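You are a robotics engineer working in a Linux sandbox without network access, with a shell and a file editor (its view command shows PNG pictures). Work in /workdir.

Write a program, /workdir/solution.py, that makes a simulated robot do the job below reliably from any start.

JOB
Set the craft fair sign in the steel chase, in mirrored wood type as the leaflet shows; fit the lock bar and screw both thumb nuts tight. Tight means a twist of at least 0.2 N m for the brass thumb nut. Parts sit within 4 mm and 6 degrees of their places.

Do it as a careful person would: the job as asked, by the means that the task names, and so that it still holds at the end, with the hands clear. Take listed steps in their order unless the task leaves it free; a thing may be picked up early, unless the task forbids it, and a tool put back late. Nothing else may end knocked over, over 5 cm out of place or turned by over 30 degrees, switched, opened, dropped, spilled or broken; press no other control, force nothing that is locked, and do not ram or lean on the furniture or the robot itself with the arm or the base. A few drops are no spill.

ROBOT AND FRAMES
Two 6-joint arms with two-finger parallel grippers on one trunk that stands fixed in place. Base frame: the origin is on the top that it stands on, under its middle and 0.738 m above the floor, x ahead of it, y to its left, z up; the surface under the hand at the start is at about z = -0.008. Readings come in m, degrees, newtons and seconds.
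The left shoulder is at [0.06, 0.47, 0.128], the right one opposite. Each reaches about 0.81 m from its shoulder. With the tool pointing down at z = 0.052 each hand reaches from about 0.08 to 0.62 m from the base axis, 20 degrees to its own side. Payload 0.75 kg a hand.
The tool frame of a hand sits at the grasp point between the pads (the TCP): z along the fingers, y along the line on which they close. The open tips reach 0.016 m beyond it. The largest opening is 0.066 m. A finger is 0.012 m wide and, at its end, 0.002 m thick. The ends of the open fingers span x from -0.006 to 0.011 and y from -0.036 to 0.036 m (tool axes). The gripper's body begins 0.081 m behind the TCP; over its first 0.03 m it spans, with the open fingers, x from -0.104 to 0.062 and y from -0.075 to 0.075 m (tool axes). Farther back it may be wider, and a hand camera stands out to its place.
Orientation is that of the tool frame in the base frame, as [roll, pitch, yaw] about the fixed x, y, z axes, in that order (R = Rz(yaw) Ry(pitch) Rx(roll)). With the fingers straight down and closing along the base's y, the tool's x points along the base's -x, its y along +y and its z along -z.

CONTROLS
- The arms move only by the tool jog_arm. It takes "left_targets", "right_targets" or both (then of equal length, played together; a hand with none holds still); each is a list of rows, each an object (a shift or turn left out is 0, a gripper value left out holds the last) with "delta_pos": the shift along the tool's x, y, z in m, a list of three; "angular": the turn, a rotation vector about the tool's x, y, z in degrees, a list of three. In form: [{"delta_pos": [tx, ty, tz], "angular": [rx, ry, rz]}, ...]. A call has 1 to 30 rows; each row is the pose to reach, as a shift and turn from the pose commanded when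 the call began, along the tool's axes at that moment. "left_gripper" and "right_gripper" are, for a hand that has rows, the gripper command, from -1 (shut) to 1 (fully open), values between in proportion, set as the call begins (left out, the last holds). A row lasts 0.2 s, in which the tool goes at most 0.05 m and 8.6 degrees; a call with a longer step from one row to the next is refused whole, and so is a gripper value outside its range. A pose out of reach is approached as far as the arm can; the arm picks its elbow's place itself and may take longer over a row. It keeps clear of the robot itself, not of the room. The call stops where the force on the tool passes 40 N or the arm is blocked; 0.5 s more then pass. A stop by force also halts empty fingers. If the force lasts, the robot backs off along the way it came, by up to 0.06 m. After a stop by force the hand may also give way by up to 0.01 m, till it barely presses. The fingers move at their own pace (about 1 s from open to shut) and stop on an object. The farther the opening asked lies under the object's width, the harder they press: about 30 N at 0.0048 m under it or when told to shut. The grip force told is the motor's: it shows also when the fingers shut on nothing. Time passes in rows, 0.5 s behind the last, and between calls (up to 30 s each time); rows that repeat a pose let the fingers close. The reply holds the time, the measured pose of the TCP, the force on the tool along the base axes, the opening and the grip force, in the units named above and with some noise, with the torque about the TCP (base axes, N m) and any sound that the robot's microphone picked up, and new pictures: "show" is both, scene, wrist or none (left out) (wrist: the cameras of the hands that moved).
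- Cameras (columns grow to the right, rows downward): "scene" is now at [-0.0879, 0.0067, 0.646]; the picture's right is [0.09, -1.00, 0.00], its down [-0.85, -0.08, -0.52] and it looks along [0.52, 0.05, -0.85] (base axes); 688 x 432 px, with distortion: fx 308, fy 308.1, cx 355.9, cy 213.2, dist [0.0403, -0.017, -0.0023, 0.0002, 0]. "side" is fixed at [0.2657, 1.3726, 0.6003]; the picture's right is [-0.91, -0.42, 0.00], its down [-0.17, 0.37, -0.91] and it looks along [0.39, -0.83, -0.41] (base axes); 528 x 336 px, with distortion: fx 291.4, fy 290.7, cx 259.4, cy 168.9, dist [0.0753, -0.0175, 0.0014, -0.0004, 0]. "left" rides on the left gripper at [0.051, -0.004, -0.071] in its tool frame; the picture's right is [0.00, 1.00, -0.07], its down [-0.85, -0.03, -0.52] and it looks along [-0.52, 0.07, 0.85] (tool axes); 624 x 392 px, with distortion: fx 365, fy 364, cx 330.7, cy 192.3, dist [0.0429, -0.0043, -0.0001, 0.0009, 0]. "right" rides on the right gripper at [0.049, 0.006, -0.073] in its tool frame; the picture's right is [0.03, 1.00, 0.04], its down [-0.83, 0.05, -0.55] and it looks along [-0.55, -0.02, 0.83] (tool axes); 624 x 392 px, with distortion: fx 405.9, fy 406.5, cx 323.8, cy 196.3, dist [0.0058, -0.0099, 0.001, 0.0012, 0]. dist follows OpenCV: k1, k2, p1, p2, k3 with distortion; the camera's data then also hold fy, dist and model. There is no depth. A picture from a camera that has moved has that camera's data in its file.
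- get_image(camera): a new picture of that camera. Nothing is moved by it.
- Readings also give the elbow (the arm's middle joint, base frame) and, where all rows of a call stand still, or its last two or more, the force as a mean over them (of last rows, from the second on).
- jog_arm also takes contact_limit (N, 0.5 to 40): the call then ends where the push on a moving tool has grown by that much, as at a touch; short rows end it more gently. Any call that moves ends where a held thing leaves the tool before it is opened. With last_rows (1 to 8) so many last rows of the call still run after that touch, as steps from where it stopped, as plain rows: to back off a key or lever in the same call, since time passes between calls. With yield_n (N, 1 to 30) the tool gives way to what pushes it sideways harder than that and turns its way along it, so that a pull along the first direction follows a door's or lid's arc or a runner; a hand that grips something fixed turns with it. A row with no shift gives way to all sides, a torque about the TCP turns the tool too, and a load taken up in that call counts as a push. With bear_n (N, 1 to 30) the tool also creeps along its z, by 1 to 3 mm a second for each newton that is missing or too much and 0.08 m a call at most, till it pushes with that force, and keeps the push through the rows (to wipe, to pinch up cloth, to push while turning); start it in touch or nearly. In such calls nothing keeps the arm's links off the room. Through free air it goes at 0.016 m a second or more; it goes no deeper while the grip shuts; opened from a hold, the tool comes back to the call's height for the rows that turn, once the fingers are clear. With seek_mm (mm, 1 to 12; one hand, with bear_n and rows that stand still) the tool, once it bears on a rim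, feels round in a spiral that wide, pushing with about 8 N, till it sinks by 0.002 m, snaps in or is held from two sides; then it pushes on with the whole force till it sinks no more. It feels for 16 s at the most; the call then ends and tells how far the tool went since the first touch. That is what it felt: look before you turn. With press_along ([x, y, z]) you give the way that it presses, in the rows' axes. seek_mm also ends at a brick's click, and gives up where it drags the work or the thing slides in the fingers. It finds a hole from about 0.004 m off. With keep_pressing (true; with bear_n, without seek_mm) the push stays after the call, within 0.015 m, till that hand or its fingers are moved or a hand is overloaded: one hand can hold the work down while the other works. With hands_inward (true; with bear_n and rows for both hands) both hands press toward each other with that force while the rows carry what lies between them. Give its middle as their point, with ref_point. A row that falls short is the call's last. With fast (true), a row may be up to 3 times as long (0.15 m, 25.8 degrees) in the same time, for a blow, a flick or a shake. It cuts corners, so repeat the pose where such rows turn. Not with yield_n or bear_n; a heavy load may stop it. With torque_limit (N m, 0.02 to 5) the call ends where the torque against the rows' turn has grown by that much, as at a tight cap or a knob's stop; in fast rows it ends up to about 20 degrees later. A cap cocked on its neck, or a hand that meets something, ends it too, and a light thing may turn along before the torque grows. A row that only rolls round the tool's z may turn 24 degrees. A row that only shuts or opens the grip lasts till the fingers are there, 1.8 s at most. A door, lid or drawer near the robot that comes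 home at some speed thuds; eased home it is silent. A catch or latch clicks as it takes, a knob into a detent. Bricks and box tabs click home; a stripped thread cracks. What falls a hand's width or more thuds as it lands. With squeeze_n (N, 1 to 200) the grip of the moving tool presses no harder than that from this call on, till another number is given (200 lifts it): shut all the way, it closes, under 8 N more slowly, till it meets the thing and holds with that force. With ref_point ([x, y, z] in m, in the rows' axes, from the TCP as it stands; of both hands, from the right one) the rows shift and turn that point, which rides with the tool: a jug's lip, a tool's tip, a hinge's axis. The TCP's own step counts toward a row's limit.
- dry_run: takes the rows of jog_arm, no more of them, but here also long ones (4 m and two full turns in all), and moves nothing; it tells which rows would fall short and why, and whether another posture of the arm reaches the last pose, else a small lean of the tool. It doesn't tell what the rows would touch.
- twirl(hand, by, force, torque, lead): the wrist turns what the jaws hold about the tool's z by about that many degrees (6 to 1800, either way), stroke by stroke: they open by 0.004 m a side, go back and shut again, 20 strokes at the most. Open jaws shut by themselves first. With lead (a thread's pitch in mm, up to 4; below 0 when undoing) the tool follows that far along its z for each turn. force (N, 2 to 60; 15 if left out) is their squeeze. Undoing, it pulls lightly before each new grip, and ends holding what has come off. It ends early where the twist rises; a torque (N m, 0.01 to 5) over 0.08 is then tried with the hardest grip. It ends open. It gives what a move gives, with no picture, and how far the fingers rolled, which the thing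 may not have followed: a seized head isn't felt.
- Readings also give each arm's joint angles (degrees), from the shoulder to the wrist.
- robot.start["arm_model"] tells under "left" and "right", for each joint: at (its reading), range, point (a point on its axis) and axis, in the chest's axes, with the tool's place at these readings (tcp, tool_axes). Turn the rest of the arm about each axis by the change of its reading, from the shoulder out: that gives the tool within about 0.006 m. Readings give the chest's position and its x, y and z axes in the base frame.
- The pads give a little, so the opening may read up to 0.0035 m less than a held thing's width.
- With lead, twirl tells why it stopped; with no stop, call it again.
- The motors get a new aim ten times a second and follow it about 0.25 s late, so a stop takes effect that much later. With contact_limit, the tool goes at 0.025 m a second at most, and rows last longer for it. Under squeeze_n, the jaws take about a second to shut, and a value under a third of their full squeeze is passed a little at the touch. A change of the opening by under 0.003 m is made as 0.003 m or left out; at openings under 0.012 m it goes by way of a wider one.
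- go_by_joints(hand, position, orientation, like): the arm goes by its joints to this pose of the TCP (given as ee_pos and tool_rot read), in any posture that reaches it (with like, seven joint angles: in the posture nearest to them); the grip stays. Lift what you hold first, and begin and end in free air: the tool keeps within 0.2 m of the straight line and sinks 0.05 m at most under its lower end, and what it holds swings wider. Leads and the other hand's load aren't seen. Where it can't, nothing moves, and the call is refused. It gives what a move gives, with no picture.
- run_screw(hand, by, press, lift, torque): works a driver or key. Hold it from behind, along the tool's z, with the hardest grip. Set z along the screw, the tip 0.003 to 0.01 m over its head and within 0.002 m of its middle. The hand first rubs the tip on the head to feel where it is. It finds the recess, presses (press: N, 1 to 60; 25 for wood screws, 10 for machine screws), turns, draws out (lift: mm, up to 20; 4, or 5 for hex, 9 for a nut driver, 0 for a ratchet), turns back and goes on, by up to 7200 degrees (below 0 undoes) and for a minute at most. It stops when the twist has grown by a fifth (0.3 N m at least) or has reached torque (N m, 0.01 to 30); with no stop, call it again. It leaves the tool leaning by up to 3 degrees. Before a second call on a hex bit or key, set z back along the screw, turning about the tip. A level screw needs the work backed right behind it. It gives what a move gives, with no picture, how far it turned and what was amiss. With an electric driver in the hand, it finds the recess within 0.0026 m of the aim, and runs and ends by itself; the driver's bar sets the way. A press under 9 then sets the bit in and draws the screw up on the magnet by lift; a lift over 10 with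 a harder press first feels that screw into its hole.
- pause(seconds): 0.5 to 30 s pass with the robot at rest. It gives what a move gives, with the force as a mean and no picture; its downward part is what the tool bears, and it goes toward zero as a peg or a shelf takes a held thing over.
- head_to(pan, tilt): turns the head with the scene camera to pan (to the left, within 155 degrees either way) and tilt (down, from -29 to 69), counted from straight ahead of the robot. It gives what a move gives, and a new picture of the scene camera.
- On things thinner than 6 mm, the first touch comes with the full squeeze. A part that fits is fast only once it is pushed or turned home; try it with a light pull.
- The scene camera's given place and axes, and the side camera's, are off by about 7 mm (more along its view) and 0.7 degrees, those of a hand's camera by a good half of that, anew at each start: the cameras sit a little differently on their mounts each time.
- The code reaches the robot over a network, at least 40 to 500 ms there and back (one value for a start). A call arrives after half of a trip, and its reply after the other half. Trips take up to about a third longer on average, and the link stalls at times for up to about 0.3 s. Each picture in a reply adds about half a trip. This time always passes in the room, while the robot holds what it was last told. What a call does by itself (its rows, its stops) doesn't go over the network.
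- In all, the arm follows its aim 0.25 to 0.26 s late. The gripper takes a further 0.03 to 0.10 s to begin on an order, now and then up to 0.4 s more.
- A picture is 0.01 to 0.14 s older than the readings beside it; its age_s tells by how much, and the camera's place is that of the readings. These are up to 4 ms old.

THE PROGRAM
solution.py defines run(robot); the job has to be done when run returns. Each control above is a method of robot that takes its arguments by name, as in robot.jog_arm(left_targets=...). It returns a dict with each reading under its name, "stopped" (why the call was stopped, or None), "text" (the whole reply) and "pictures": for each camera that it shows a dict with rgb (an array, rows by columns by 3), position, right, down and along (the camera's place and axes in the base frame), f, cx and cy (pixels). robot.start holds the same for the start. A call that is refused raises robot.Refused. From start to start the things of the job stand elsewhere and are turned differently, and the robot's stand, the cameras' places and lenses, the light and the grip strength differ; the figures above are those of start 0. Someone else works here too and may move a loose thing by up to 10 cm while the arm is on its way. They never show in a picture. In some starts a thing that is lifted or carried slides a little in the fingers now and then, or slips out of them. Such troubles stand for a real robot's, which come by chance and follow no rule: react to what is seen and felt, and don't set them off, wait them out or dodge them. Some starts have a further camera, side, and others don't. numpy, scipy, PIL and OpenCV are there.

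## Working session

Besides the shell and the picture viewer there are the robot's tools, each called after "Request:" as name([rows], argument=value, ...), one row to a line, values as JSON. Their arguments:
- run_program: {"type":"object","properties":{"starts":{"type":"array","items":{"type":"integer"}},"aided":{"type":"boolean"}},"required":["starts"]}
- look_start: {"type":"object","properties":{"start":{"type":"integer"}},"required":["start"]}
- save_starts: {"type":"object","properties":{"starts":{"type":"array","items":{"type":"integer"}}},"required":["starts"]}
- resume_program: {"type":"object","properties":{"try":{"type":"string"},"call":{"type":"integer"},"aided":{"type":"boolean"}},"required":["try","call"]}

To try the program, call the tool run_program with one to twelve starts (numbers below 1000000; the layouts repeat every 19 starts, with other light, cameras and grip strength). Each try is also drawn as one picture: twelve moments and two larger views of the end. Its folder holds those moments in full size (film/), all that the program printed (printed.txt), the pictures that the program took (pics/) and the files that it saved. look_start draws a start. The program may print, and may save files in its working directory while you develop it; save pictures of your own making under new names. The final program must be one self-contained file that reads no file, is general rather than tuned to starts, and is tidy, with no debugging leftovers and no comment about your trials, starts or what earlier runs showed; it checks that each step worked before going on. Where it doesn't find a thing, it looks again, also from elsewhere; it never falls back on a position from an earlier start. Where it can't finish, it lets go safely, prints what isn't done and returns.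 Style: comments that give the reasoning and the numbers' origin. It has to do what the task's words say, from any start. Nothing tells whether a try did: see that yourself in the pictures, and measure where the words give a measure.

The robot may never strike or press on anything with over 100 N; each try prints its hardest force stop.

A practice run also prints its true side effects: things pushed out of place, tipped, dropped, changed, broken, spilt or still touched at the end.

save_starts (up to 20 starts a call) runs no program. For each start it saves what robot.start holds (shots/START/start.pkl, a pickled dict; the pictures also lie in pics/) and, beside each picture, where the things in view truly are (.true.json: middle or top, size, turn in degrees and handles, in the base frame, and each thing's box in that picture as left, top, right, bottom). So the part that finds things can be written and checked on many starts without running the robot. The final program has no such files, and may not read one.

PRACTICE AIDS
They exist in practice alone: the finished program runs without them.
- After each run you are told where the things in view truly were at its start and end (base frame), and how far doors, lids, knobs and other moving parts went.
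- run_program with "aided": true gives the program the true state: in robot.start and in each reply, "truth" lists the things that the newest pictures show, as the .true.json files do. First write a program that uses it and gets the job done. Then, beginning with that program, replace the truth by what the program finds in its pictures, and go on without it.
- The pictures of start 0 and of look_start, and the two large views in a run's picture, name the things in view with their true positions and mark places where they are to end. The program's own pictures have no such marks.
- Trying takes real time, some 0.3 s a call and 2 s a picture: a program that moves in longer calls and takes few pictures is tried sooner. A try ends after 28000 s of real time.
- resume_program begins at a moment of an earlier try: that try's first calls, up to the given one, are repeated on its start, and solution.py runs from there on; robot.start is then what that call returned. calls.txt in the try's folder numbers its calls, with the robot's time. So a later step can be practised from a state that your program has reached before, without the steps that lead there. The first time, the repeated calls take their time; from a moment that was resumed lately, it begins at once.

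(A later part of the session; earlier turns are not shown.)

```bash
cd /workdir && cat src/50_parts.py src/55_find.py
```

```text
# ------------------------------------------------------------------------------------------------
# The parts
# ------------------------------------------------------------------------------------------------

# The line as the leaflet shows it, from left to right with the rail at the top. Type reads
# backward, so it prints CRAFT * FAIR. The leaflet's steps (FAIR, flower, CRAFT) run the same way.
LINE = "RIAF*TFARC"

# All sizes below are measured in close pictures. A set is larger or smaller by some percent as a
# whole; that scale is measured on the chase.
BLOCK_LENGTH, BLOCK_WOOD, BLOCK_TOP = 34, 19.5, 22
BLOCK_WIDTHS = {"R": 26.5, "I": 13.15, "A": 28.3, "F": 20.85, "*": 31.2, "T": 22.7, "C": 24.6}
# In the chase's frame x points to the rail and y to the start of the line.
CHASE_HALF = (39.65, 181.3)
PLATE_TOP, RAIL_TOP, RAIL_FACE, END_BLOCK_FACE, SLOT_END = 8.7, 18.3, 21.4, -10.9, 122.85
STUD_X, STUD_Y, STUD_TOP, STUD_RADIUS = -24.35, 162.5, 31.15, 3
BAR_HALF, BAR_TOP, BAR_HOLE = (10.42, 179.45), 11.3, 3.3
# The nut's width is over the ridges of its knurl; its radius is that of the mean outline.
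NUT_WIDTH, NUT_RADIUS, NUT_TOP, NUT_HOLE = 23.3, 11.25, 15, 3.08


def arc(middle, radii, first, last):
    return [(middle + radii[0] * np.cos(a), radii[1] * np.sin(a)) for a in np.radians(np.linspace(first, last, 17))]


def petals():
    petal = ((-30, 8.4), (-19, 11.1), (-12, 12.7), (-5, 13.7), (5, 13.7), (12, 12.7), (19, 11.1))
    return [(-r * np.sin((a + k) * DEGREE), r * np.cos((a + k) * DEGREE)) for k in range(0, 360, 60) for a, r in petal]


# The raised, mirrored signs, y toward the letter's top: rims run anticlockwise, holes clockwise.
GLYPHS = {
    "R": [[(11.2, 14.5), (-2, 14.5), (-5.2, 14), (-7.9, 12.3), (-9.7, 9.4), (-10.1, 5.2), (-9.5, 2.2), (-7.9, -0.3),
           (-4.8, -2.7), (-11.1, -14.5), (-5.6, -14.5), (0.1, -3.4), (6.3, -3.4), (6.3, -14.5), (11.2, -14.5)],
          [(-4, 9), (-1.4, 10), (6.3, 10), (6.3, 1.2), (-2, 1.2), (-4.4, 2.8), (-5.1, 6.1)]],
    "I": [[(3.65, 14.5), (-3.65, 14.5), (-3.65, -14.5), (3.65, -14.5)]],
    "A": [[(3, 14.5), (-3, 14.5), (-12.1, -14.5), (-7.1, -14.5), (-4.9, -7), (4.9, -7), (7.1, -14.5), (12.1, -14.5)],
          [(0, 9.7), (3.7, -2.5), (-3.7, -2.5)]],
    "F": [[(8.3, 14.5), (-8.3, 14.5), (-8.3, 10), (3.8, 10), (3.8, 0.8), (-7.9, 0.8), (-7.9, -3.7), (3.8, -3.7),
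           (3.8, -14.5), (8.3, -14.5)]],
    "*": [petals()],
    "T": [[(9.3, 14.5), (-9.3, 14.5), (-9.3, 10), (-2.3, 10), (-2.3, -14.5), (2.3, -14.5), (2.3, 10), (9.3, 10)]],
    "C": [arc(-0.65, (11.1, 14.8), -152.6, 152.6) + arc(-0.65, (6.7, 10.3), 150, -150)],
}


def box_lines(low, high, eye):
    """The edges of a box that belong to a face turned to the eye."""
    bounds = np.array([low, high], float)
    facing = np.array([eye < bounds[0], eye > bounds[1]])
    lines = []
    for along, one, other in ((0, 1, 2), (1, 2, 0), (2, 0, 1)):
        for i, j in itertools.product((0, 1), repeat=2):
            if facing[i, one] or facing[j, other]:
                line = bounds.copy()
                line[:, one], line[:, other] = bounds[i, one], bounds[j, other]
                lines.append(line)
    return lines


def join_outlines(plain, dark=()):
    """Points, tangents, and whether it is dark to their left, of both kinds of sampled outlines."""
    points, tangents = (np.vstack(column) for column in zip(*plain, *dark))
    return points, tangents, np.arange(len(points)) >= sum(len(piece[0]) for piece in plain)


class Block:
    """Like the other shapes, it has its origin in the middle of its underside.

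    Grips are the lines along which the fingers may close, each with the width there. Let go at a
    lean of up to rights_itself degrees, a part falls flat: that is well short of its tipping point.
    """

    def __init__(self, sign):
        self.sign, self.width = sign, BLOCK_WIDTHS[sign]
        self.name = "flower" if sign == "*" else f"letter {sign}"
        self.ways = (0, 180) if sign in "I*" else (0,)
        self.high = np.array([self.width / 2, BLOCK_LENGTH / 2, BLOCK_WOOD])
        self.low = self.high * (-1, -1, 0)
        self.boxes = [(self.low, self.high + (BLOCK_TOP - BLOCK_WOOD) * Z)]
        self.grips = (Y, BLOCK_LENGTH), (X, self.width)
        self.rights_itself = np.arctan2(self.width, BLOCK_TOP) / DEGREE - 10
        loops = [np.c_[loop, np.zeros(len(loop))] for loop in GLYPHS[sign]]
        self.rim, self.tangents = sample_lines([(loop[k - 1], loop[k]) for loop in loops for k in range(len(loop))], 1.2)
        self.print = np.zeros((400, 400), np.uint8)
        cv2.fillPoly(self.print, [(10 * loop[:, :2] + 200).round().astype(np.int32) for loop in loops], 1)

    def inked(self, points):
        cells = np.clip(10 * points[..., :2] + 200.5, 0, 399).astype(int)
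        return self.print[cells[..., 1], cells[..., 0]]

    def outline(self, eye):
        # The sign's walls are dark too: where one faces the eye, the wood begins at its foot.
        wall = (np.cross(self.tangents, Z) * (eye - self.rim)).sum(axis=1) > 0
        sign = self.rim + np.outer(np.where(wall, BLOCK_WOOD, BLOCK_TOP), Z), self.tangents
        legible = unit(eye - BLOCK_TOP * Z)[2] > 0.35
        return join_outlines([sample_lines(box_lines(self.low, self.high, eye), 2.5)], [sign] * int(legible))


class Chase:
    name = "chase"
    boxes = [np.array(box) for box in (
        ((-CHASE_HALF[0], -CHASE_HALF[1], 0), (*CHASE_HALF, PLATE_TOP)),
        ((RAIL_FACE, -CHASE_HALF[1], 0), (*CHASE_HALF, RAIL_TOP)),
        ((END_BLOCK_FACE, SLOT_END, 0), (*CHASE_HALF, RAIL_TOP)),
        ((END_BLOCK_FACE, -CHASE_HALF[1], 0), (CHASE_HALF[0], -SLOT_END, RAIL_TOP)),
        *(((STUD_X - STUD_RADIUS, y - STUD_RADIUS, 0), (STUD_X + STUD_RADIUS, y + STUD_RADIUS, STUD_TOP))
          for y in (STUD_Y, -STUD_Y)))]

    @staticmethod
    def outline(eye):
        x, y = CHASE_HALF
        top = [(x, 0), (x, y), (END_BLOCK_FACE, y), (END_BLOCK_FACE, SLOT_END), (RAIL_FACE, SLOT_END), (RAIL_FACE, 0)]
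        plate = [(-x, 0), (-x, y), (END_BLOCK_FACE, y)]
        half = np.array([((*a, z), (*b, z)) for path, z in ((top, RAIL_TOP), (plate, PLATE_TOP))
                         for a, b in zip(path, path[1:])])
        return join_outlines([sample_lines([*half, *(half * (1, -1, 1))], 3)])


class Bar:
    """The bar, with its origin so far along it from its middle."""

    name = "lock bar"
    grips = (X, 2 * BAR_HALF[0]), (Z, BAR_TOP)
    rights_itself = 52

    def __init__(self, origin):
        self.low = np.array([-BAR_HALF[0], -BAR_HALF[1] - origin, 0])
        self.high = np.array([BAR_HALF[0], BAR_HALF[1] - origin, BAR_TOP])
        self.boxes = [(self.low, self.high)]
        self.holes = STUD_Y - origin, -STUD_Y - origin

    def outline(self, eye):
        mouths = [np.array([0, y, BAR_TOP * (eye[2] > 0)]) for y in self.holes]
        holes = [sample_circle(mouth, BAR_HOLE, 24) for mouth in mouths if abs(unit(eye - mouth)[2]) > 0.4]
        return join_outlines([sample_lines(box_lines(self.low, self.high, eye), 3)], holes)


class Nut:
    name = "thumb nut"
    boxes = [np.array([(-NUT_RADIUS, -NUT_RADIUS, 0), (NUT_RADIUS, NUT_RADIUS, NUT_TOP)])]
    grips = [(turn(Z, yaw)[:3, 0], NUT_WIDTH) for yaw in range(0, 180, 30)]
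    rights_itself = 22

    @staticmethod
    def outline(eye):
        return join_outlines([sample_circle(NUT_TOP * Z, NUT_RADIUS, 40)], [sample_circle(NUT_TOP * Z, NUT_HOLE, 20)])


BLOCKS = {sign: Block(sign) for sign in GLYPHS}
CHASE, BAR, BAR_END, NUT = Chase(), Bar(0), Bar(STUD_Y), Nut()


@dataclass(eq=False)
class Part:
    """A shape at a pose. Support is the share of its outline that the pictures bore out.

    Of an unread block only the wood has been seen, and on which side its sign is. Of a packed one
    only the sign counts, as its neighbours hide its edges.
    """

    shape: object
    pose: np.ndarray
    scale: float
    support: float = 0
    unread: bool = False
    packed: bool = False

    def point(self, nominal):
        return carry(self.pose, self.scale * np.array(nominal))

    @property
    def middle(self):
        return self.point(np.mean(self.shape.boxes[0], axis=0))

    @property
    def face(self):
        """The middle of its top."""
        return self.point(self.shape.boxes[0][1] * Z)

    def body(self, spacing=1000):
        """Points that fill its main box; just the corners if no spacing is given."""
        return self.point(lattice(*self.shape.boxes[0], spacing))

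    @property
    def lean(self):
        return angle(self.pose[:3, 2], Z)

    def legible(self, view):
        return isinstance(self.shape, Block) and not self.unread and unit(view.eye - self.face) @ self.pose[:3, 2] > 0.6

    def showing(self, views):
        return [view for view in views if view.shows(self.body(10)).mean() > 0.7 and unit(view.eye - self.middle)[2] > 0.3]

    def distance(self, points):
        local = carry(inverse(self.pose), points)
        return np.min([box_distance(local, self.scale * low, self.scale * high) for low, high in self.shape.boxes], axis=0)

    def outline(self, view):
        """The part of its outline that lies in the free part of a picture."""
        points, tangents, rising = self.shape.outline(carry(inverse(self.pose), view.eye) / self.scale)
        shown = view.shows(self.point(points)) & ~np.where(rising, self.unread, self.packed)
        return self.point(points[shown]), tangents[shown] @ self.pose[:3, :3].T, rising[shown]


# How far a part may be from its first guess: along and about (degrees) its own axes, and in scale.
LYING = (10, 10, 0, 0, 0, 10, 0)
ON_SIDE = (0, 10, 10, 10, 0, 0, 0)
ON_END = (10, 0, 10, 0, 10, 0, 0)
UPRIGHT = (10, 10, 5, 0, 0, 10, 0)
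STEADY = (4, 4, 4, 4, 4, 4, 0)
LOOSE = (10, 10, 10, 15, 15, 15, 0)
ON_STUD = (0.4, 0.4, 4, 1, 1, 0.2, 0)
RESIZED = (10, 10, 0, 0, 0, 10, 0.05)


def fit(part, views, freedom=LYING, reaches=(3, 2, 1, 0.7)):
    """The part moved till its outline lies on the pictures' edges, sought within reaches (mm)."""
    guess, part = part, replace(part, support=0)
    axes = np.eye(7)
    axes[:6, :6] = np.kron(np.eye(2), part.pose[:3, :3])
    spread = np.maximum(freedom, 1e-5) * np.repeat([1, DEGREE, 1], (3, 3, 1))
    stiffness = axes / spread**2 @ axes.T
    for reach in reaches:
        rows = []
        for view in views:
            points, tangents, rising = part.outline(view)
            if len(points) < 12:
                continue
            within = max(2, round(reach * view.focal[0] / np.median(norm(points - view.eye, axis=1))))
            pixels, normals, weights = view.edges(points, tangents, rising, within)
            errors, slopes = view.pulls(points, pixels, normals)
            levers = points - part.pose[:3, 3]
            slopes = np.c_[slopes, np.cross(levers, slopes), (levers * slopes).sum(axis=1)]
            rows.append(np.c_[weights, errors / within, slopes / within])
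        if not rows:
            return replace(guess, support=0)
        rows = np.vstack(rows)
        weights, errors, slopes = rows[:, 0], rows[:, 1], rows[:, 2:]
        drift = np.r_[gap(guess.pose, part.pose), part.scale - guess.scale]
        step, _ = robust_step(errors, slopes, weights, 0.2, stiffness, drift)
        support = np.mean(weights * np.exp(-((errors - slopes @ step) / 0.5) ** 2))
        part = replace(part, pose=nudge(part.pose, step), scale=part.scale + step[6], support=support)
    return part


def best(parts):
    return max(parts, key=lambda part: part.support, default=None)


def distinct(parts, distance, merit=lambda part: part.support):
    """The best of each group of parts that lie on one spot."""
    kept = []
    for part in sorted(parts, key=merit, reverse=True):
        if all(norm(part.middle - other.middle) > distance for other in kept):
            kept.append(part)
    return kept
# ------------------------------------------------------------------------------------------------
# Finding the parts
# ------------------------------------------------------------------------------------------------

# The bench as a map of 2 mm cells: the board and a margin as wide as a part may be moved.
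CELL = 2
BENCH = np.stack(np.meshgrid(*(np.arange(-half - 130, half + 130, CELL) for half in BOARD), [0.0], indexing="ij"),
                 axis=-1)[:, :, 0]
ON_BOARD = (abs(BENCH[..., :2]) < BLUE_FACE).all(axis=2)


def from_above(view, image, height):
    """An image as a map of the bench at a height, and where it is seen at under 55 degrees."""
    cells = BENCH + height * Z
    pixels = view.project(cells)
    return pick(image, pixels), (pick(view.free, pixels) > 0) & (unit(view.eye - cells)[..., 2] > 0.57)


def colour_map(views, height, test):
    """The cells of which most views show a tint (green and blue over red) that passes the test."""
    votes = np.zeros(BENCH.shape[:2])
    for view in views:
        tint, seen = from_above(view, view.tint, height)
        votes += seen * np.where(test(tint[..., 0], tint[..., 1]), 1, -0.9)
    return votes > 0


def patches(cells):
    """The connected patches of a map, each as its cells' places, the largest first."""
    count, labels = cv2.connectedComponents(cv2.morphologyEx(cells.astype(np.uint8), cv2.MORPH_OPEN, disc(3)))
    return sorted((BENCH[labels == label] for label in range(1, count)), key=len, reverse=True)


def long_pose(patch):
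    """The middle of a long patch with y along it, to the left, and its length."""
    corners = cv2.boxPoints(cv2.minAreaRect(patch[:, :2].astype(np.float32)))
    along = max(corners[1] - corners[0], corners[2] - corners[1], key=norm)
    along = along * np.copysign(1, along[1])
    return shift(*corners.mean(axis=0), 0) @ turn(Z, np.arctan2(-along[0], along[1]) / DEGREE), norm(along)


def ground(point):
    return 0 if (abs(point[:2]) < BOARD).all() else TABLE


def find_chase(views):
    steel = colour_map(views, 13, lambda green, blue: (blue > -0.22) & (blue < BLUE) & (abs(green) < 0.15))
    found = []
    for patch in patches(cv2.morphologyEx((steel & ON_BOARD).astype(np.uint8), cv2.MORPH_OPEN, disc(11)))[:1]:
        pose, length = long_pose(patch)
        scale = np.clip(length / (2 * CHASE_HALF[1]), 0.95, 1.07)
        for way in (0, 180):
            found.append(fit(Part(CHASE, pose @ turn(Z, way), scale), views, RESIZED, (10, 7, 4, 2, 1, 1)))
    return best(part for part in found if part.support > 0.4)


def find_bar(views, scale):
    """The bar, flat or on its edge. It is the reddest wood, but glare can pale a stretch of it."""
    on_edge = shift(-scale * BAR_TOP / 2, 0, scale * BAR_HALF[0]) @ turn(Y, 90)
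    found = []
    for limit in (-0.42, -0.35, -0.28):
        red = colour_map(views, 7, lambda green, blue: (green < limit) & (blue < limit))
        for patch in patches(cv2.morphologyEx(red.astype(np.uint8), cv2.MORPH_CLOSE, np.ones((1, 21)))):
            pose, length = long_pose(patch)
            if not 250 < length < 450 or len(patch) * CELL**2 > 45 * length:
                continue
            # The first fit is to the redness alone, where shadows make no edges.
            tinted = [view.showing(400 * np.clip(view.tint[..., [0, 0, 0]] - limit, -0.1, 0.1)) for view in views]
            # One end of the patch or the other is an end of the bar.
            places = [pose @ shift(0, end * (length / 2 - scale * BAR_HALF[1]), ground(pose[:3, 3])) for end in (1, -1)]
            # A bar that has tipped off the board has its top turned away from it.
            away = turn(Z, 180 * (pose[:3, 0] @ pose[:3, 3] < 0))
            for lie, freedom in ((np.eye(4), LYING), (away @ on_edge, ON_SIDE)):
                rough = [fit(Part(BAR, place @ lie, scale), tinted, freedom, (9, 6, 4, 2)) for place in places]
                found += [fit(part, views, freedom, (2, 1, 1)) for part in rough]
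        if found and best(found).support > 0.6:
            break
    return best(part for part in found if part.support > 0.3)


def find_nuts(views, scale):
    """Brass has less blue to its green than any wood; how much less depends on the camera."""
    found = []
    for view in views:
        tint, seen = from_above(view, view.tint, NUT_TOP)
        spots = []
        for limit in (-1.2, -0.9, -0.7, -0.45):
            for patch in patches(seen & (tint[..., 1] - tint[..., 0] < limit) & (tint[..., 0] > -0.36)):
                spot = patch.mean(axis=0)
                if 250 < len(patch) * CELL**2 < 900 and norm(patch - spot, axis=1).max() < 22:
                    spots += [spot] * all(norm(spot - other) > 3 for other in spots)
        for spot in spots:
            # Its side shows too and draws the patch toward the camera, by half its height.
            spot = spot + (spot - view.eye) * (1, 1, 0) * NUT_TOP / 3 / view.eye[2]
            found.append(fit(Part(NUT, shift(*spot[:2], ground(spot)), scale), [view]))
    return distinct([part for part in found if part.support > 0.6], 15)


class GlyphBank:
    """Small pictures of each sign at each turn and slant, as seen along the line of sight."""

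    SIZE, STEP, SLIDE = 30, 1.5, 6

    def __init__(self):
        slants = [(0, 0), *((30, a) for a in range(0, 180, 45)), *((48, a) for a in range(0, 180, 30))]
        fine = self._plane(3 * self.SIZE, self.STEP / 3)
        self.entries, faces, prints = [], [], []
        for shape, (slant, way) in itertools.product(BLOCKS.values(), slants):
            for yaw in range(0, 360 // len(shape.ways), 15):
                axes = (turn(Z, way) @ turn(X, slant) @ turn(Z, yaw - way))[:3, :3]
                points = fine @ np.linalg.inv(axes[:2, :2]).T
                self.entries.append((shape, axes))
                faces.append(self._shrunk((abs(points) < shape.high[:2]).all(axis=2)) > 0.7)
                prints.append(-self._shrunk(shape.inked(points)))
        self.faces = np.array(faces, np.float32)
        self.areas = self.faces.sum(axis=1)
        prints = self.faces * (prints - ((self.faces * prints).sum(axis=1) / self.areas)[:, None])
        self.prints = unit(prints).astype(np.float32)

    @staticmethod
    def _plane(count, step):
        return np.stack(np.meshgrid(*2 * [step * (np.arange(count) - (count - 1) / 2)]), axis=-1)

    @staticmethod
    def _shrunk(image):
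        return cv2.GaussianBlur(image.astype(np.float32), (0, 0), 1.6)[1::3, 1::3].ravel()

    def guesses(self, view, spot, scale):
        """The blocks whose sign best correlates with the picture round a spot."""
        toward = unit(view.eye - spot)
        right = unit(np.cross(toward, view.camera[:3, 1]))
        sight = np.c_[right, np.cross(toward, right), toward]
        plane = spot + self._plane(3 * (self.SIZE + 2 * self.SLIDE), scale * self.STEP / 3) @ sight[:, :2].T
        # In green the red flower is as dark as the ink.
        patch = cv2.blur(pick(view.rgb, view.project(plane))[..., 1], (3, 3))[1::3, 1::3]
        windows = np.lib.stride_tricks.sliding_window_view(patch - patch.mean(), (self.SIZE, self.SIZE))
        windows = windows.reshape(-1, self.SIZE**2)
        spread = windows**2 @ self.faces.T - (windows @ self.faces.T) ** 2 / self.areas
        match = windows @ self.prints.T / np.sqrt(np.maximum(spread, 0) + 25 * self.areas)
        slides = self._plane(2 * self.SLIDE + 1, scale * self.STEP).reshape(-1, 2) @ sight[:, :2].T
        peaks = match.max(axis=0)
        tried = []
        for index in np.argsort(-peaks)[:40]:
            shape, axes = self.entries[index]
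            if peaks[index] < max(0.6, peaks.max() - 0.12) or shape in tried:
                continue
            tried.append(shape)
            face = spot + slides[match[:, index].argmax()]
            # Most blocks lie level; if not, a slant toward the camera and one away from it look alike.
            up, mirror = unit(np.cross(Z, np.cross(sight @ axes[:, 1], toward))), np.diag([1, 1, -1])
            level = frame(np.c_[np.cross(up, Z), up, Z], view.hit(view.project(face), ground(face) + scale * 21))
            for pose, freedom in ((level, UPRIGHT), (frame(sight @ axes, face), LOOSE),
                                  (frame(sight @ mirror @ axes @ mirror, face), LOOSE)):
                # The flower repeats every 60 degrees, but its block does not.
                for yaw in (0, 60, 120) if shape.sign == "*" else (0,):
                    guess = Part(shape, pose @ shift(0, 0, -scale * 21) @ turn(Z, yaw), scale)
                    yield fit(guess, [view], freedom, (5, 3, 2))


@functools.cache
def glyph_bank():
    return GlyphBank()


def likeness(block, view):
    """The correlation of the picture with the ink and the wood that the block would show."""
    shape = block.shape
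    eye = carry(inverse(block.pose), view.eye) / block.scale - BLOCK_TOP * Z
    if unit(eye)[2] < 0.35:
        return 0
    face = lattice(shape.high * (-1, -1, 1) + (1, 1, 0), shape.high - (1, 1, 0), 1.2)
    wall = eye / eye[2] * (BLOCK_TOP - BLOCK_WOOD)
    ink = np.mean([np.max([shape.inked(face + near + k * wall) for k in (0, 0.5, 1)], axis=0)
                   for near in 0.6 * np.array([X, Y, -X, -Y])], axis=0)
    shown = view.shows(block.point(face))
    if shown.mean() < 0.7:
        return 0
    red, green, blue = view.at(view.rgb, block.point(face[shown])).T
    wood = ink[shown] < 0.5
    # The wood is warm in colour and some three times as bright as the ink.
    if wood.all() or not wood.any() or blue[wood].mean() > 0.85 * red[wood].mean():
        return 0
    if green[wood].mean() < 1.35 * green[~wood].mean():
        return 0
    # Shade on the wood and gloss on the ink are cut off.
    green = np.log(np.clip(green, np.median(green[~wood]), np.median(green[wood])) + 5)
    return -np.cov(ink[shown], green)[0, 1] / np.sqrt(ink[shown].var() * (green.var() + 0.002))


def levelled(part, view):
    """The part refitted as lying flat, if it nearly does so on the table, the board or the chase."""
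    height = min(TABLE, 0, part.scale * PLATE_TOP, key=lambda z: abs(z - part.pose[2, 3]))
    if part.lean > 12 or abs(height - part.pose[2, 3]) > 6:
        return part
    pose, rise = aligned(part.pose, part.pose[:3, 2], Z), norm(part.face - part.pose[:3, 3])
    pose[:3, 3] = view.hit(view.project(part.face), height + rise) - rise * Z
    flat = fit(replace(part, pose=pose), [view], LYING, (2, 1, 0.7))
    # Nothing here is thin enough to prop a part up by a mm or two, so that much is the fit's error.
    nearly = part.lean < 5 and abs(height - part.pose[2, 3]) < 3
    return flat if flat.support > part.support - (0.25 if nearly else 0.06) else part


def block_at(view, spot, scale):
    """The block whose sign the picture shows round a spot, if any."""
    found = [fit(guess, [view], LOOSE, (2, 1, 0.7)) for guess in glyph_bank().guesses(view, spot, scale)]
    scores = [likeness(block, view) for block in found]
    # Any dark strip looks somewhat like an I, so that letter has to match better.
    ranks = {block: score + block.support - block.lean / 1000 for block, score in zip(found, scores)
             if min(score - 0.84, block.support - 0.58) > 0.08 * (block.shape.sign == "I")}
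    return max(ranks, key=ranks.get, default=None)


def seen_again(part, view):
    """The part measured anew in a close picture; None if it isn't within about a centimetre."""
    legible, found = part.legible(view), []
    for offset in (0 * X, *np.vstack([4 * np.eye(3), -4 * np.eye(3), 8 * np.eye(3), -8 * np.eye(3)])):
        guess = replace(part, pose=part.pose @ shift(*offset))
        guess = fit(fit(guess, [view], STEADY, (4, 3)), [view], LOOSE if legible else STEADY, (2, 1.5, 1, 0.7))
        if guess.support > 0.6 and (not legible or likeness(guess, view) > 0.7):
            found.append(guess)
            if guess.support > 0.78:
                break
    return best(found)


def seen_in_line(block, view):
    """A block measured anew as standing on the chase's plate, if it does."""
    pose = aligned(block.pose, block.pose[:3, 2], Z)
    pose[2, 3] = block.scale * PLATE_TOP
    found = best(fit(replace(block, pose=pose @ shift(along, 0, 0), packed=True), [view]) for along in (0, 3, -3))
    return found if found.support > 0.65 and likeness(found, view) > 0.85 else None


def blocks_in(view, scale):
    """The blocks whose sign a picture shows.

    They are sought where there is much ink: strokes up to 12 mm wide that lack the warm colour of
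    what is on both sides of them, or a spot that is redder than all round it.
    """
    warmth = np.maximum(cv2.blur(view.rgb[..., 0] - view.rgb[..., 2], (2, 2)), 0)
    around = cv2.morphologyEx(warmth, cv2.MORPH_CLOSE, disc(2 * round(6 * view.focal[0] / view.eye[2]) + 3))
    strokes = (around > 15) & (warmth < 0.35 * around) & (view.tint[..., 1] < BLUE + 0.1)
    layers, seen = from_above(view, np.dstack([strokes, view.tint]), 16)
    red = (cv2.morphologyEx(layers[..., 1], cv2.MORPH_BLACKHAT, disc(17)) > 0.3) & (layers[..., 1] < -0.5)
    ink = cv2.GaussianBlur((layers[..., 0] + 0.5 * red) * seen, (0, 0), 4.5)
    peaks = (ink == cv2.dilate(ink, disc(11))) & (ink > 0.055)
    found = [block_at(view, spot + 16 * Z, scale) for spot in BENCH[peaks & seen]]
    return [levelled(block, view) for block in distinct(filter(None, found), 10)]


def readings(block, views):
    """The block's likeness in each view that has its whole sign in plain sight."""
    return [likeness(block, view) for view in views
            if block.legible(view) and view.shows(block.point(block.shape.rim + BLOCK_WOOD * Z)).mean() > 0.9]


def find_blocks(views, scale):
    """The blocks that one picture shows and the others bear out."""
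    merits = {}
    for block in itertools.chain(*(blocks_in(view, scale) for view in views)):
        showing = block.showing(views)
        block = fit(block, showing, LOOSE if block.lean > 1 else LYING)
        merit = sum(score - 0.35 for score in readings(block, showing))
        if merit > 0.45 and block.support > 0.5 and -4 < block.body()[:, 2].min() - TABLE < 50:
            merits[block] = merit + 0.2 * (block.lean < 1)
    return distinct(merits, 14, merits.get)


def oblongs(views, size):
    """The level poses at which the bench best shows the rim of a box's top, with how well it does."""
    ground_map = np.where((abs(BENCH[..., :2]) < BOARD).all(axis=2, keepdims=True), 0, TABLE)
    slopes, count = 0, 0.5
    for view in views:
        # In the mean of the views only those edges stay sharp that are truly at this height.
        light, seen = from_above(view, np.log(cv2.GaussianBlur(view.rgb, (0, 0), 1.2) + 10), ground_map + size[2])
        seen = cv2.erode(seen.astype(np.uint8), disc(3))[..., None]
        slopes, count = slopes + seen * np.array(np.gradient(light, axis=(0, 1))), count + seen
    slopes = (slopes / count).astype(np.float32)
    yaws, scores = range(0, 180, 12), []
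    for yaw in yaws:
        axes, sides = turn(Z, yaw)[:2, :2], []
        cells = lattice((-24, -24), (24, 24), CELL).reshape(25, 25, 2) @ axes
        for across, along in ((0, 1), (1, 0)):
            step, drift = (norm(np.tensordot(axes[:, k], slopes, 1), axis=2) for k in (across, along))
            edge = np.clip((step - drift) / 0.1, 0, 1).astype(np.float32)
            for side in (0.5, -0.5):
                line = np.maximum(CELL - abs(cells[..., across] - side * size[across]), 0)
                line *= abs(cells[..., along]) < size[along] / 2 - CELL
                sides.append(cv2.filter2D(edge, -1, line / line.sum()))
        scores.append(np.prod(np.add(sides, 0.15), axis=0))
    score = np.max(scores, axis=0)
    peaks = (score == cv2.dilate(score, disc(9))) & (score > 0.08)
    return [(value, shift(*spot[:2], ground(spot)) @ turn(Z, yaws[index]))
            for value, spot, index in zip(score[peaks], BENCH[peaks], np.argmax(scores, axis=0)[peaks])]


def inkiness(block, views):
    """Over 0 if the views show ink where the block has its sign, under 0 if they show bare wood."""
    face = block.point(lattice(block.shape.high * (-0.7, -0.7, 1.05), block.shape.high * (0.7, 0.7, 1.05), 2))
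    votes = []
    for view in views:
        wood = view.at(view.rgb, block.middle * (1, 1, 0) + block.body()[:, 2].max() * Z)[0]
        colours = view.at(view.rgb, face) + 4
        # Shade darkens the wood but keeps it warm; black ink is grey, and red ink has little green.
        ink = (colours[:, 1] < 0.4 * wood[1]) & ((colours[:, 2] > 0.7 * colours[:, 0]) | (colours[:, 1] < 0.4 * colours[:, 0]))
        votes.append(max(0, unit(view.eye - block.face) @ block.pose[:3, 2]) * (ink.mean() - 0.2))
    return sum(votes)


def find_unread(views, shape, scale, vacant):
    """A block that lies on a side, an end or its face, on one of the spots that vacant allows."""
    found = []
    for lie, freedom in ((turn(Y, 90), ON_SIDE), (turn(X, 90), ON_END), (turn(X, 180), LYING)):
        size = scale * abs(lie[:3, :3]) @ (shape.high - shape.low)
        size[2] = scale * abs(lie[2, :3]) @ (shape.width, BLOCK_LENGTH, BLOCK_TOP)
        poses = [pose for _, pose in sorted(oblongs(views, size), key=lambda peak: -peak[0]) if vacant(pose[:3, 3])]
        for pose in poses[:4]:
            wood_middle = pose @ shift(0, 0, size[2] - scale * abs(lie[2, :3]) @ (shape.high - shape.low) / 2)
            for way in (0, 180):
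                block = Part(shape, wood_middle @ turn(Z, way) @ lie @ shift(0, 0, -scale * BLOCK_WOOD / 2), scale, unread=True)
                showing = block.showing(views)
                if len(showing) > 1:
                    block = fit(block, showing, freedom)
                    if block.support > 0.45: note('  unread', block.middle.round(), block.pose[:3, 2], block.support, inkiness(block, showing), len(showing))  #DEV
                    found += [(block.support + 0.05 * np.tanh(3 * inkiness(block, showing)), block)] * int(block.support > 0.55)
    return max(found, key=lambda entry: entry[0], default=(0, None))[1]
```

```bash
cd /workdir && cat src/60_arm.py src/65_bench.py src/70_shop.py
```

```text
# ------------------------------------------------------------------------------------------------
# Moving the arms
# ------------------------------------------------------------------------------------------------

FULL_OPENING = 66
FINGERTIP = np.array([PAD_MIDDLE, 0, TIP])
TOOL_DOWN = turn(Y, 180)


class Stuck(Exception):
    """The job can't go on; the message tells what isn't done."""


class Rig:
    """The robot and its newest readings. Its moves are for one arm or for both together."""

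    def __init__(self, robot):
        self.robot, self.reply = robot, robot.start
        self.arms = [Arm(self, "left", 1), Arm(self, "right", -1)]

    def call(self, control, **arguments):
        self.reply = getattr(self.robot, control)(**arguments)
        return self.reply

    def jog(self, commands, opening=None, **options):
        """Plays each arm's commanded poses; False if the robot stopped short."""
        count = max(map(len, commands.values()))
        for first in range(0, count, 30):
            arguments = {}
            for arm, poses in commands.items():
                poses = (poses + count * poses[-1:])[first:min(first + 30, count)]
                steps = [gap(np.eye(4), inverse(arm.command) @ pose) for pose in poses]
                arguments[f"{arm.name}_targets"] = [
                    {"delta_pos": (step[:3] / 1000).tolist(), "angular": (step[3:] / DEGREE).tolist()} for step in steps]
                if opening is not None:
                    arguments[f"{arm.name}_gripper"] = float(2 * opening / FULL_OPENING - 1)
                arm.command = poses[-1]
            reply = self.call("jog_arm", **arguments, **options)
            if reply["stopped"] or "out of reach" in reply["text"]:
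                for arm in commands:
                    arm.lose_command()
                return False
        return True

    def grip(self, arms, opening, **options):
        self.jog({arm: 2 * [arm.command] for arm in arms}, opening, **options)

    def glide(self, routes, pace=6, **options):
        """Moves each hand along straight lines through its true poses, at about so many mm a row."""
        routes = {arm: [arm.reading, *map(arm.locator.reading_for, poses)] for arm, poses in routes.items()}
        paths = {arm: [] for arm in routes}
        for legs in zip(*map(itertools.pairwise, routes.values())):
            shares = eased(3 + max(max(np.multiply(apart(*leg), (1, 3))) for leg in legs) / pace)
            for arm, (start, end) in zip(routes, legs):
                paths[arm] += [arm.linkage.joints(nudge(start, share * gap(start, end))) for share in shares]
        return self.jog({arm: arm.commands(path) for arm, path in paths.items()}, **options)

    def settle(self, targets, level=0.6, height=1.2):
        """Brings the fingertips to within so many mm of where they are at the targets."""
        for _ in range(5):
            goals = {arm: arm.correction(target, level, height) for arm, target in targets.items()}
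            commands = {arm: arm.commands([arm.joints_for(goal)]) for arm, goal in goals.items() if goal is not None}
            if not commands or not self.jog(commands):
                break


def eased(count):
    """Shares of a way for so many rows, with a soft start and end."""
    time = np.arange(1, int(count) + 1) / int(count)
    return time**2 * (3 - 2 * time)


class Arm:
    """Moves a hand to true poses. Rows count from the commanded pose, so that is kept track of."""

    def __init__(self, rig, name, side):
        self.rig, self.name, self.side = rig, name, side
        self.linkage = Linkage(side)
        self.locator = Locator(self.linkage)
        self.command, self.in_step = self.reading, False

    @property
    def reading(self):
        axes = Rotation.from_euler("xyz", self.rig.reply[f"{self.name}_tool_rot"], degrees=True).as_matrix()
        return frame(axes, 1000 * np.array(self.rig.reply[f"{self.name}_ee_pos"]))

    @property
    def joints(self):
        return self.linkage.joints(self.reading)

    @property
    def pose(self):
        return self.locator.true_pose(self.reading)

    @property
    def opening(self):
        return 1000 * self.rig.reply[f"{self.name}_width"]

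    def joints_for(self, pose):
        return self.linkage.joints(self.locator.reading_for(pose))

    def rough_joints(self, pose):
        """Good to some degrees, which the joint limits allow for, and quick enough for planning."""
        return self.linkage.joints(inverse(self.locator.base) @ pose)

    def stretch(self, points):
        return norm((points - carry(self.locator.base, self.linkage.shoulder))[..., :2], axis=-1)

    def lose_command(self):
        """After a stop the robot commands the pose that it reads; after other changes, roughly so."""
        self.command, self.in_step = self.reading, False

    def regain_command(self):
        """A move by joints sets the command outright. It needs free air."""
        if not self.in_step:
            turned = Rotation.from_matrix(self.command[:3, :3]).as_euler("xyz", degrees=True)
            with contextlib.suppress(self.rig.robot.Refused):
                self.rig.call("go_by_joints", hand=self.name, position=(self.command[:3, 3] / 1000).tolist(),
                              orientation=turned.tolist(), like=np.insert(self.joints, 2, 0).tolist())
                self.in_step = True

    def commands(self, path):
        """The commanded poses that take the joints along a path, ahead of it by sag and friction."""
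        aim, at, poses = self.linkage.joints(self.command), self.joints, [self.command]
        for goal in path:
            sag, trail = self.linkage.friction(goal)
            way = np.sign(goal - at) * (abs(goal - at) > 0.05)
            lead = goal - sag + way * trail
            if len(path) == 1:
                # A correction: a joint that stuck short needs its command moved on in any case.
                lead = np.where(way * (lead - aim) > abs(goal - at), lead, aim + goal - at)
            aim, at = np.where(way, lead, aim), np.where(way, goal, at)
            last, step = poses[-1], gap(poses[-1], self.linkage.tool(aim))
            rows = int(max(norm(step[:3]) / 48, norm(step[3:]) / DEGREE / 8.3)) + 1
            poses += [nudge(last, step * (row + 1) / rows) for row in range(rows)]
        return poses[1:]

    def swing(self, goal, outward=0, upward=0):
        """The joints' path to a goal, even in reach and height but for a bulge of so many mm."""
        start, shoulder = self.joints, self.linkage.shoulder
        ends = np.array([self.linkage.tool(joints)[:3, 3] - shoulder for joints in (start, goal)])
        length = norm(ends[1] - ends[0]) + 2 * (outward + upward)
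        path = []
        for share in eased(4 + max(length / 22, abs(goal - start).max() / 5, (ends[0] - ends[1])[2] / 12)):
            pose, bulge = self.linkage.tool(start + share * (goal - start)), np.sin(np.pi * share)
            reach = np.interp(share, (0, 1), norm(ends[:, :2], axis=1)) + bulge * outward
            height = np.interp(share, (0, 1), ends[:, 2]) + bulge * upward
            pose[:3, 3] = shoulder + reach * unit((pose[:3, 3] - shoulder) * (1, 1, 0)) + height * Z
            path.append(self.linkage.joints(pose))
        return path

    def correction(self, target, level, height):
        """The pose to aim at so that the fingertips get to their place; None if they are there.

        The joints stick and slip by a fifth of a degree, which is 2 mm from the shoulder but a
        third of that from the wrist. So the wrist takes up what is left.
        """
        pose = self.pose
        tip, wrist = carry(pose, FINGERTIP), carry(pose, -HAND * Z)
        error = carry(target, FINGERTIP) - tip
        twist = gap(pose, target)[3:] @ pose[:3, 2] / DEGREE
        if norm(error[:2]) < level and abs(error[2]) < height and abs(twist) < 1:
            return None
        if norm(error[:2]) > 3.5 or abs(error @ pose[:3, 2]) > 0.9 * height:
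            return target
        return aligned(pose @ shift(0, 0, -HAND), tip - wrist, tip + error - wrist) @ shift(0, 0, HAND) @ turn(Z, twist)

    def follow(self, path, **options):
        return self.rig.jog({self: self.commands(path)}, **options)

    def glide(self, *targets, **options):
        return self.rig.glide({self: targets}, **options)

    def picture(self):
        self.rig.jog({self: [self.command]}, show="wrist")
        return View(self.rig.reply["pictures"][self.name], self.reading, self.opening)

    def look(self):
        view = self.picture()
        self.locator.locate(view)
        return view
# ------------------------------------------------------------------------------------------------
# What lies where, and where there is room for a hand
# ------------------------------------------------------------------------------------------------


@functools.cache
def hand_points(opening):
    """Points on a hand in its tool frame, and the distance that each should keep from things."""
    fingers = []
    for depth in (0, 4, 8, 14, 22, 32, 45, 60):
        back, out = depth * INNER_EDGE, depth * OUTER_EDGE
        finger = lattice((PAD_X[0] + back[0], opening / 2, TIP - depth),
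                         (PAD_X[1] + out[0], opening / 2 + TIP_THICKNESS + out[1], TIP - depth), 4 + depth / 5)
        fingers += [finger, finger * (1, -1, 1)]
    # The gripper's body as the robot's description gives it, the camera and the wrist.
    bulk = [lattice((-104, -75, -111), (62, 75, -81), 30), lattice((35, -22, -80), (68, 22, -64), 22),
            lattice((-35, -35, -230), (35, 35, -140), 45)]
    points = np.vstack(fingers + bulk)
    return points, np.clip(0.08 * (TIP - points[:, 2]), 0, 8)


def surroundings(points, base):
    """How far points are from all that isn't a part, given the pose of the robot's base frame."""
    far = 2000
    robot = carry(inverse(base), points)
    pole = norm(robot[:, :2], axis=1)
    mirrored = np.c_[robot[:, 0] - 60, abs(robot[:, 1]) - 470, robot[:, 2]]
    waist = norm(mirrored[:, :2], axis=1)
    return np.min([
        points[:, 2] - TABLE,
        box_distance(points, np.r_[-BOARD, -far], np.r_[BOARD, 0]),
        # The leaflet stands 15 mm or more behind the board and leans back by 33 degrees.
        np.maximum(0.85 * (BOARD[0] + 15 - points[:, 0]) + 0.52 * (points[:, 2] - TABLE), abs(points[:, 1]) - 300),
        # Other people's things, up to 100 mm high, may lie beyond the board's right end.
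        np.maximum(0.8 * (points[:, 1] + BOARD[1] + 50) + 0.6 * (points[:, 2] - TABLE), points[:, 2] - 90),
        # The head's pole and its foot; each arm's plate, foot and shoulder.
        pole - 40, np.maximum(pole - 62, robot[:, 2] - 70),
        box_distance(mirrored, np.array([-far, -106, -far]), np.array([112, 106, 6])),
        np.maximum(waist - 105, robot[:, 2] - 30), np.maximum(waist - 72, robot[:, 2] - 200)], axis=0)


def slot(index):
    """A block's place in the chase's frame, with the line packed against its first end."""
    along = SLOT_END - sum(BLOCK_WIDTHS[sign] for sign in LINE[:index]) - BLOCK_WIDTHS[LINE[index]] / 2
    return np.array([RAIL_FACE - BLOCK_LENGTH / 2, along, PLATE_TOP])


class Lost(Exception):
    """Things aren't where they were thought to be, so the bench has to be looked over again."""


class Bench:
    """The parts where they were last seen."""

    def __init__(self):
        self.parts = []

    def of(self, *shapes):
        return [part for part in self.parts if part.shape in shapes]

    @property
    def blocks(self):
        return self.of(*BLOCKS.values())

    @property
    def chase(self):
        return self.of(CHASE)[0]

    @property
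    def scale(self):
        return self.chase.scale

    def in_chase(self, nominal):
        """The pose at a place of the chase, with the chase's axes."""
        return frame(self.chase.pose[:3, :3], self.chase.point(nominal))

    def place(self, index):
        """The pose of a block in the line: its top points to the rail."""
        return self.in_chase(slot(index)) @ turn(Z, -90)

    def off_place(self, block, index):
        """How far a block is from a place in the line: mm along the chase's axes, and degrees."""
        place = self.place(index)
        degrees = min(apart(place @ turn(Z, way), block.pose)[1] for way in block.shape.ways)
        return np.r_[gap(place, block.pose)[:3] @ self.chase.pose[:3, :3], degrees]

    def block_in(self, index):
        """The block that stands in a place of the line, if the right one does, near enough to be pushed home."""
        blocks = self.of(BLOCKS[LINE[index]])
        return next((block for block in blocks if (abs(self.off_place(block, index)) < (6, 6, 2, 10)).all()), None)

    @property
    def line(self):
        return [self.block_in(index) for index in range(len(LINE))]

    def distance(self, points, base, ignore=()):
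        near = [part for part in self.parts if part not in ignore and part.distance(points[0]) < 220]
        return np.min([surroundings(points, base), *(part.distance(points) for part in near)], axis=0)

    def room(self, arm, tool, opening, ignore=()):
        """How many mm a hand has to spare at a pose."""
        points, margins = hand_points(round(opening))
        return (self.distance(carry(tool, points), arm.locator.base, ignore) - margins).min()

    def reachable(self, arm, tool, opening, ignore=(), room=0):
        return joint_room(arm.rough_joints(tool)) > 0 and self.room(arm, tool, opening, ignore) > room

    def note(self, part):
        """Takes a part in, in place of what was thought to lie on its spot."""
        self.parts = [other for other in self.parts if other.shape is CHASE or part.distance(other.middle) > 0] + [part]

    def strike(self, part):
        self.parts = [other for other in self.parts if other is not part]

    def note_blocks(self, views, base):
        """Takes in the blocks that pictures show, and strikes those that they show to be gone.

        The blocks in the line are known from closer looks, so they are left as they are.
        """
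        line = list(filter(None, self.line))
        for block in self.blocks:
            scores = readings(block, views)
            if block not in line and scores and scores[-1] < 0.4:
                self.strike(block)
        for block in find_blocks(views, self.scale):
            if surroundings(block.middle[None], base) > 0 and all(other.distance(block.middle) > 0 for other in line):
                self.note(block)

        def vacant(spot):
            return self.distance(np.array([spot + 15 * Z]), base) > 4

        for sign, shape in BLOCKS.items():
            if len(views) > 1 and len(self.of(shape)) < LINE.count(sign):
                self.parts += filter(None, [find_unread(views, shape, self.scale, vacant)])

    def recheck(self, part, view):
        """Measures a part anew in a close picture. If it isn't where it was, it is struck."""
        in_line = isinstance(part.shape, Block) and part.lean < 8 and self.chase.distance(part.pose[:3, 3]) < 3
        found = in_line and seen_in_line(part, view)
        if not found:
            reach = norm(part.middle - view.eye)
            view = without(view, [block for block in self.blocks if norm(block.middle - view.eye) < reach], 0)
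            found = seen_again(part, view)
            found = found and levelled(found, view)
        self.strike(part)
        if found:
            part.pose = found.pose
            self.note(part)
        return bool(found)

    def move_chase(self, pose):
        """Gives the chase a new pose. What stands in it goes along; all these parts are returned."""
        change = pose @ inverse(self.chase.pose)
        inside = [part for part in self.parts if self.chase.distance(part.pose[:3, 3]) < 3]
        for part in inside:
            part.pose = change @ part.pose
        return inside

    def recheck_chase(self, view, *held):
        """Measures the chase anew in a close picture."""
        chase = self.chase
        view = without(view, [part for part in (*self.parts, *held) if part is not chase], 2)
        found = fit(chase, [view], (1.5, 1.5, 0, 0, 0, 0.2, 0))
        note('  chase', six(gap(chase.pose, found.pose))[[0, 1, 5]], found.support, len(found.outline(view)[0]))  #DEV
        if found.support > 0.5:
            self.move_chase(found.pose)
        elif found.support < 0.25 and len(chase.outline(view)[0]) > 40:
            raise Lost


def without(view, parts, margin):
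    """The view with some parts, and a margin in mm round them, taken out of its free area."""
    view = copy.copy(view)
    view.free = view.free.copy()
    for part in parts:
        low, high = part.shape.boxes[0]
        points = part.point(lattice(low - margin, high + margin, 40))
        points = points[(points - view.eye) @ view.camera[:3, 2] > 20]
        if len(points):
            cv2.fillConvexPoly(view.free, cv2.convexHull(view.project(points).astype(np.int32)), 0)
    return view
# ------------------------------------------------------------------------------------------------
# Getting about and looking
# ------------------------------------------------------------------------------------------------

# The first looks, in the base frame: a picture from OVERVIEW mm covers about this spacing.
OVERVIEW = 280
SURVEY = {"left": (540, 380, 220, 60), "right": (-110, -280)}
SURVEY_AHEAD = (190, 310, 430)
# The ray, in the camera's axes, on which a thing is well clear of the fingers and the picture's rim.
AIM = unit(np.array([0, -0.24, 1]))


class Shop:
    """The robot at the bench."""

    def __init__(self, robot):
        self.rig, self.bench = Rig(robot), Bench()
        self.arms = self.rig.arms
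        self.parked = set()
        # The moves whose part is in the fingers.
        self.held = ()

    @staticmethod
    def parking(arm):
        """In the base frame: high before its own shoulder, out of the other arm's reach."""
        return shift(300, 420 * arm.side, 250) @ TOOL_DOWN

    @property
    def base(self):
        return self.arms[0].locator.base

    @property
    def last_spot(self):
        """Where the hand that is at work is."""
        return min((arm.pose[:3, 3] for arm in self.arms), key=lambda spot: spot[2])

    def park(self, arm):
        if arm not in self.parked:
            self.move(arm, arm.locator.base @ self.parking(arm))
            self.parked.add(arm)

    def move(self, arm, tool, opening=None):
        """Takes a hand through free air, by the flattest path that has room."""
        arm.regain_command()
        goal, choices = arm.joints_for(tool), []
        for bulge in ((0, 0), (0, 25), (50, 25), (0, 60), (100, 60)):
            path = arm.swing(goal, *bulge)
            rooms = [self.bench.room(arm, arm.locator.true_pose(arm.linkage.tool(joints)), arm.opening) for joints in path]
            choices.append((min(rooms), path))
            if min(rooms) > min(22, rooms[0] - 2, rooms[-1] - 2):
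                break
        self.parked.discard(arm)
        return arm.follow(max(choices, key=lambda choice: choice[0])[1], opening=opening)

    def travel(self, arm, tool, opening=None):
        """Like move, with the other arm out of the way."""
        for other in self.arms:
            if other is not arm:
                self.park(other)
        return self.move(arm, tool, opening)

    def look_at(self, point, distance=OVERVIEW, arms=None, toward_eye=Z):
        """Brings a camera to where it sees a point from about a direction; gives the arm, if any can."""
        choices = []
        for arm, yaw, pitch in itertools.product(arms or self.arms, range(0, 360, 15), range(-30, 31, 10)):
            tool = turn(Z, yaw) @ TOOL_DOWN @ turn(Y, pitch)
            tool[:3, 3] = point - carry(tool @ arm.locator.mount, distance * AIM)
            joints, camera = arm.rough_joints(tool), tool @ arm.locator.mount
            if joint_room(joints) > 0:
                # Off the wanted direction is bad, and so is a long way or a view off the grid.
                beyond = camera[:3, 3] + camera[:3, 2] * camera[2, 3] / max(0.1, -camera[2, 2])
                cost = max(10, angle(camera[:3, 3] - point, toward_eye)) + abs(joints - arm.joints).max() / 25
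                cost += np.maximum(abs(beyond[:2]) - BOARD + 60, 0).sum() / 8 + 6 * (arm in self.parked)
                choices.append((cost + 5 * abs(np.sin(yaw * DEGREE)), arm, tool))
        for _, arm, tool in sorted(choices, key=lambda choice: choice[0]):
            if self.bench.room(arm, tool, FULL_OPENING) > 20:
                self.travel(arm, tool, FULL_OPENING)
                return arm
        return None

    def look_round(self, part):
        """Pictures of a part from close by: from behind its face, from the side and from before it."""
        before = unit(part.pose[:3, 2] * (1, 1, 0) + 0.01 * X)
        arms = (self.look_at(part.middle, 200, toward_eye=Z + 0.6 * side) for side in (-before, np.cross(Z, before), before))
        return [arm.look() for arm in arms if arm]

    def overview(self, arm):
        """Pictures of an arm's side of the bench. The first ones also calibrate its camera."""
        places = [(x, y, 10) for column, y in enumerate(SURVEY[arm.name]) for x in SURVEY_AHEAD[::(-1) ** column]]
        for aside in (0, 70, -70):
            views = [arm.picture() for place in carry(arm.locator.base, places) if self.look_at(place + aside * Y, arms=[arm])]
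            if arm.locator.calibrate(views):
                return views
        raise Stuck("the work board was not found")

    def survey(self):
        """Parks the hands, looks over the bench and finds the chase and all else that shows."""
        for arm in 2 * self.arms:
            if not arm.in_step:
                arm.command = self.parking(arm)
                arm.regain_command()
                self.parked.add(arm)
        for arm in self.arms:
            if arm.locator.mount is None:
                arm.locator.mount = arm.picture().camera
        views = [view for arm in self.arms for view in self.overview(arm)]
        bench = self.bench
        chase = self.search(find_chase, np.zeros(3), views)
        if not chase:
            raise Stuck("the chase was not found")
        # If the chase has been moved, what was in it has gone along.
        inside = bench.move_chase(chase.pose) if bench.of(CHASE) else [chase]
        bench.parts = list(inside)
        for part in filter(None, [find_bar(views, chase.scale), *find_nuts(views, chase.scale)]):
            if all(other is bench.chase or other.distance(part.middle) > 5 for other in inside):
                bench.note(part)
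        bench.note_blocks(views, self.base)
        note('survey', bench.scale, ''.join(b.shape.sign for b in bench.blocks), len(bench.of(NUT)), len(bench.of(BAR)))  #DEV
        return views

    def search(self, find, around, views=()):
        """Looks at ever more of the bench, outward from a spot, till find gives something for the views."""
        views = list(views)
        cells = BENCH.reshape(-1, 3)
        unseen = (surroundings(cells + 20 * Z, self.base) > 5) & (abs(cells[:, :2]) < BOARD + 100).all(axis=1)
        unseen = unseen.reshape(ON_BOARD.shape)
        fresh = views
        while True:
            for view in fresh:
                unseen &= cv2.erode(from_above(view, view.free, 15)[1].astype(np.uint8), disc(25)) == 0
            found = find(views)
            if found or not unseen.any():
                return found
            spots = BENCH[unseen]
            nearest = spots[norm(spots - around, axis=1).argmin()]
            unseen &= norm(BENCH - nearest, axis=2) > 40
            arm = self.look_at(spots[norm(spots - nearest, axis=1) < 70].mean(axis=0) + 15 * Z)
            fresh = [arm.look()] if arm else []
            views = views + fresh
            note('search', nearest)  #DEV
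            if fresh and self.bench.of(CHASE):
                self.bench.note_blocks(views[-6:], self.base)
```

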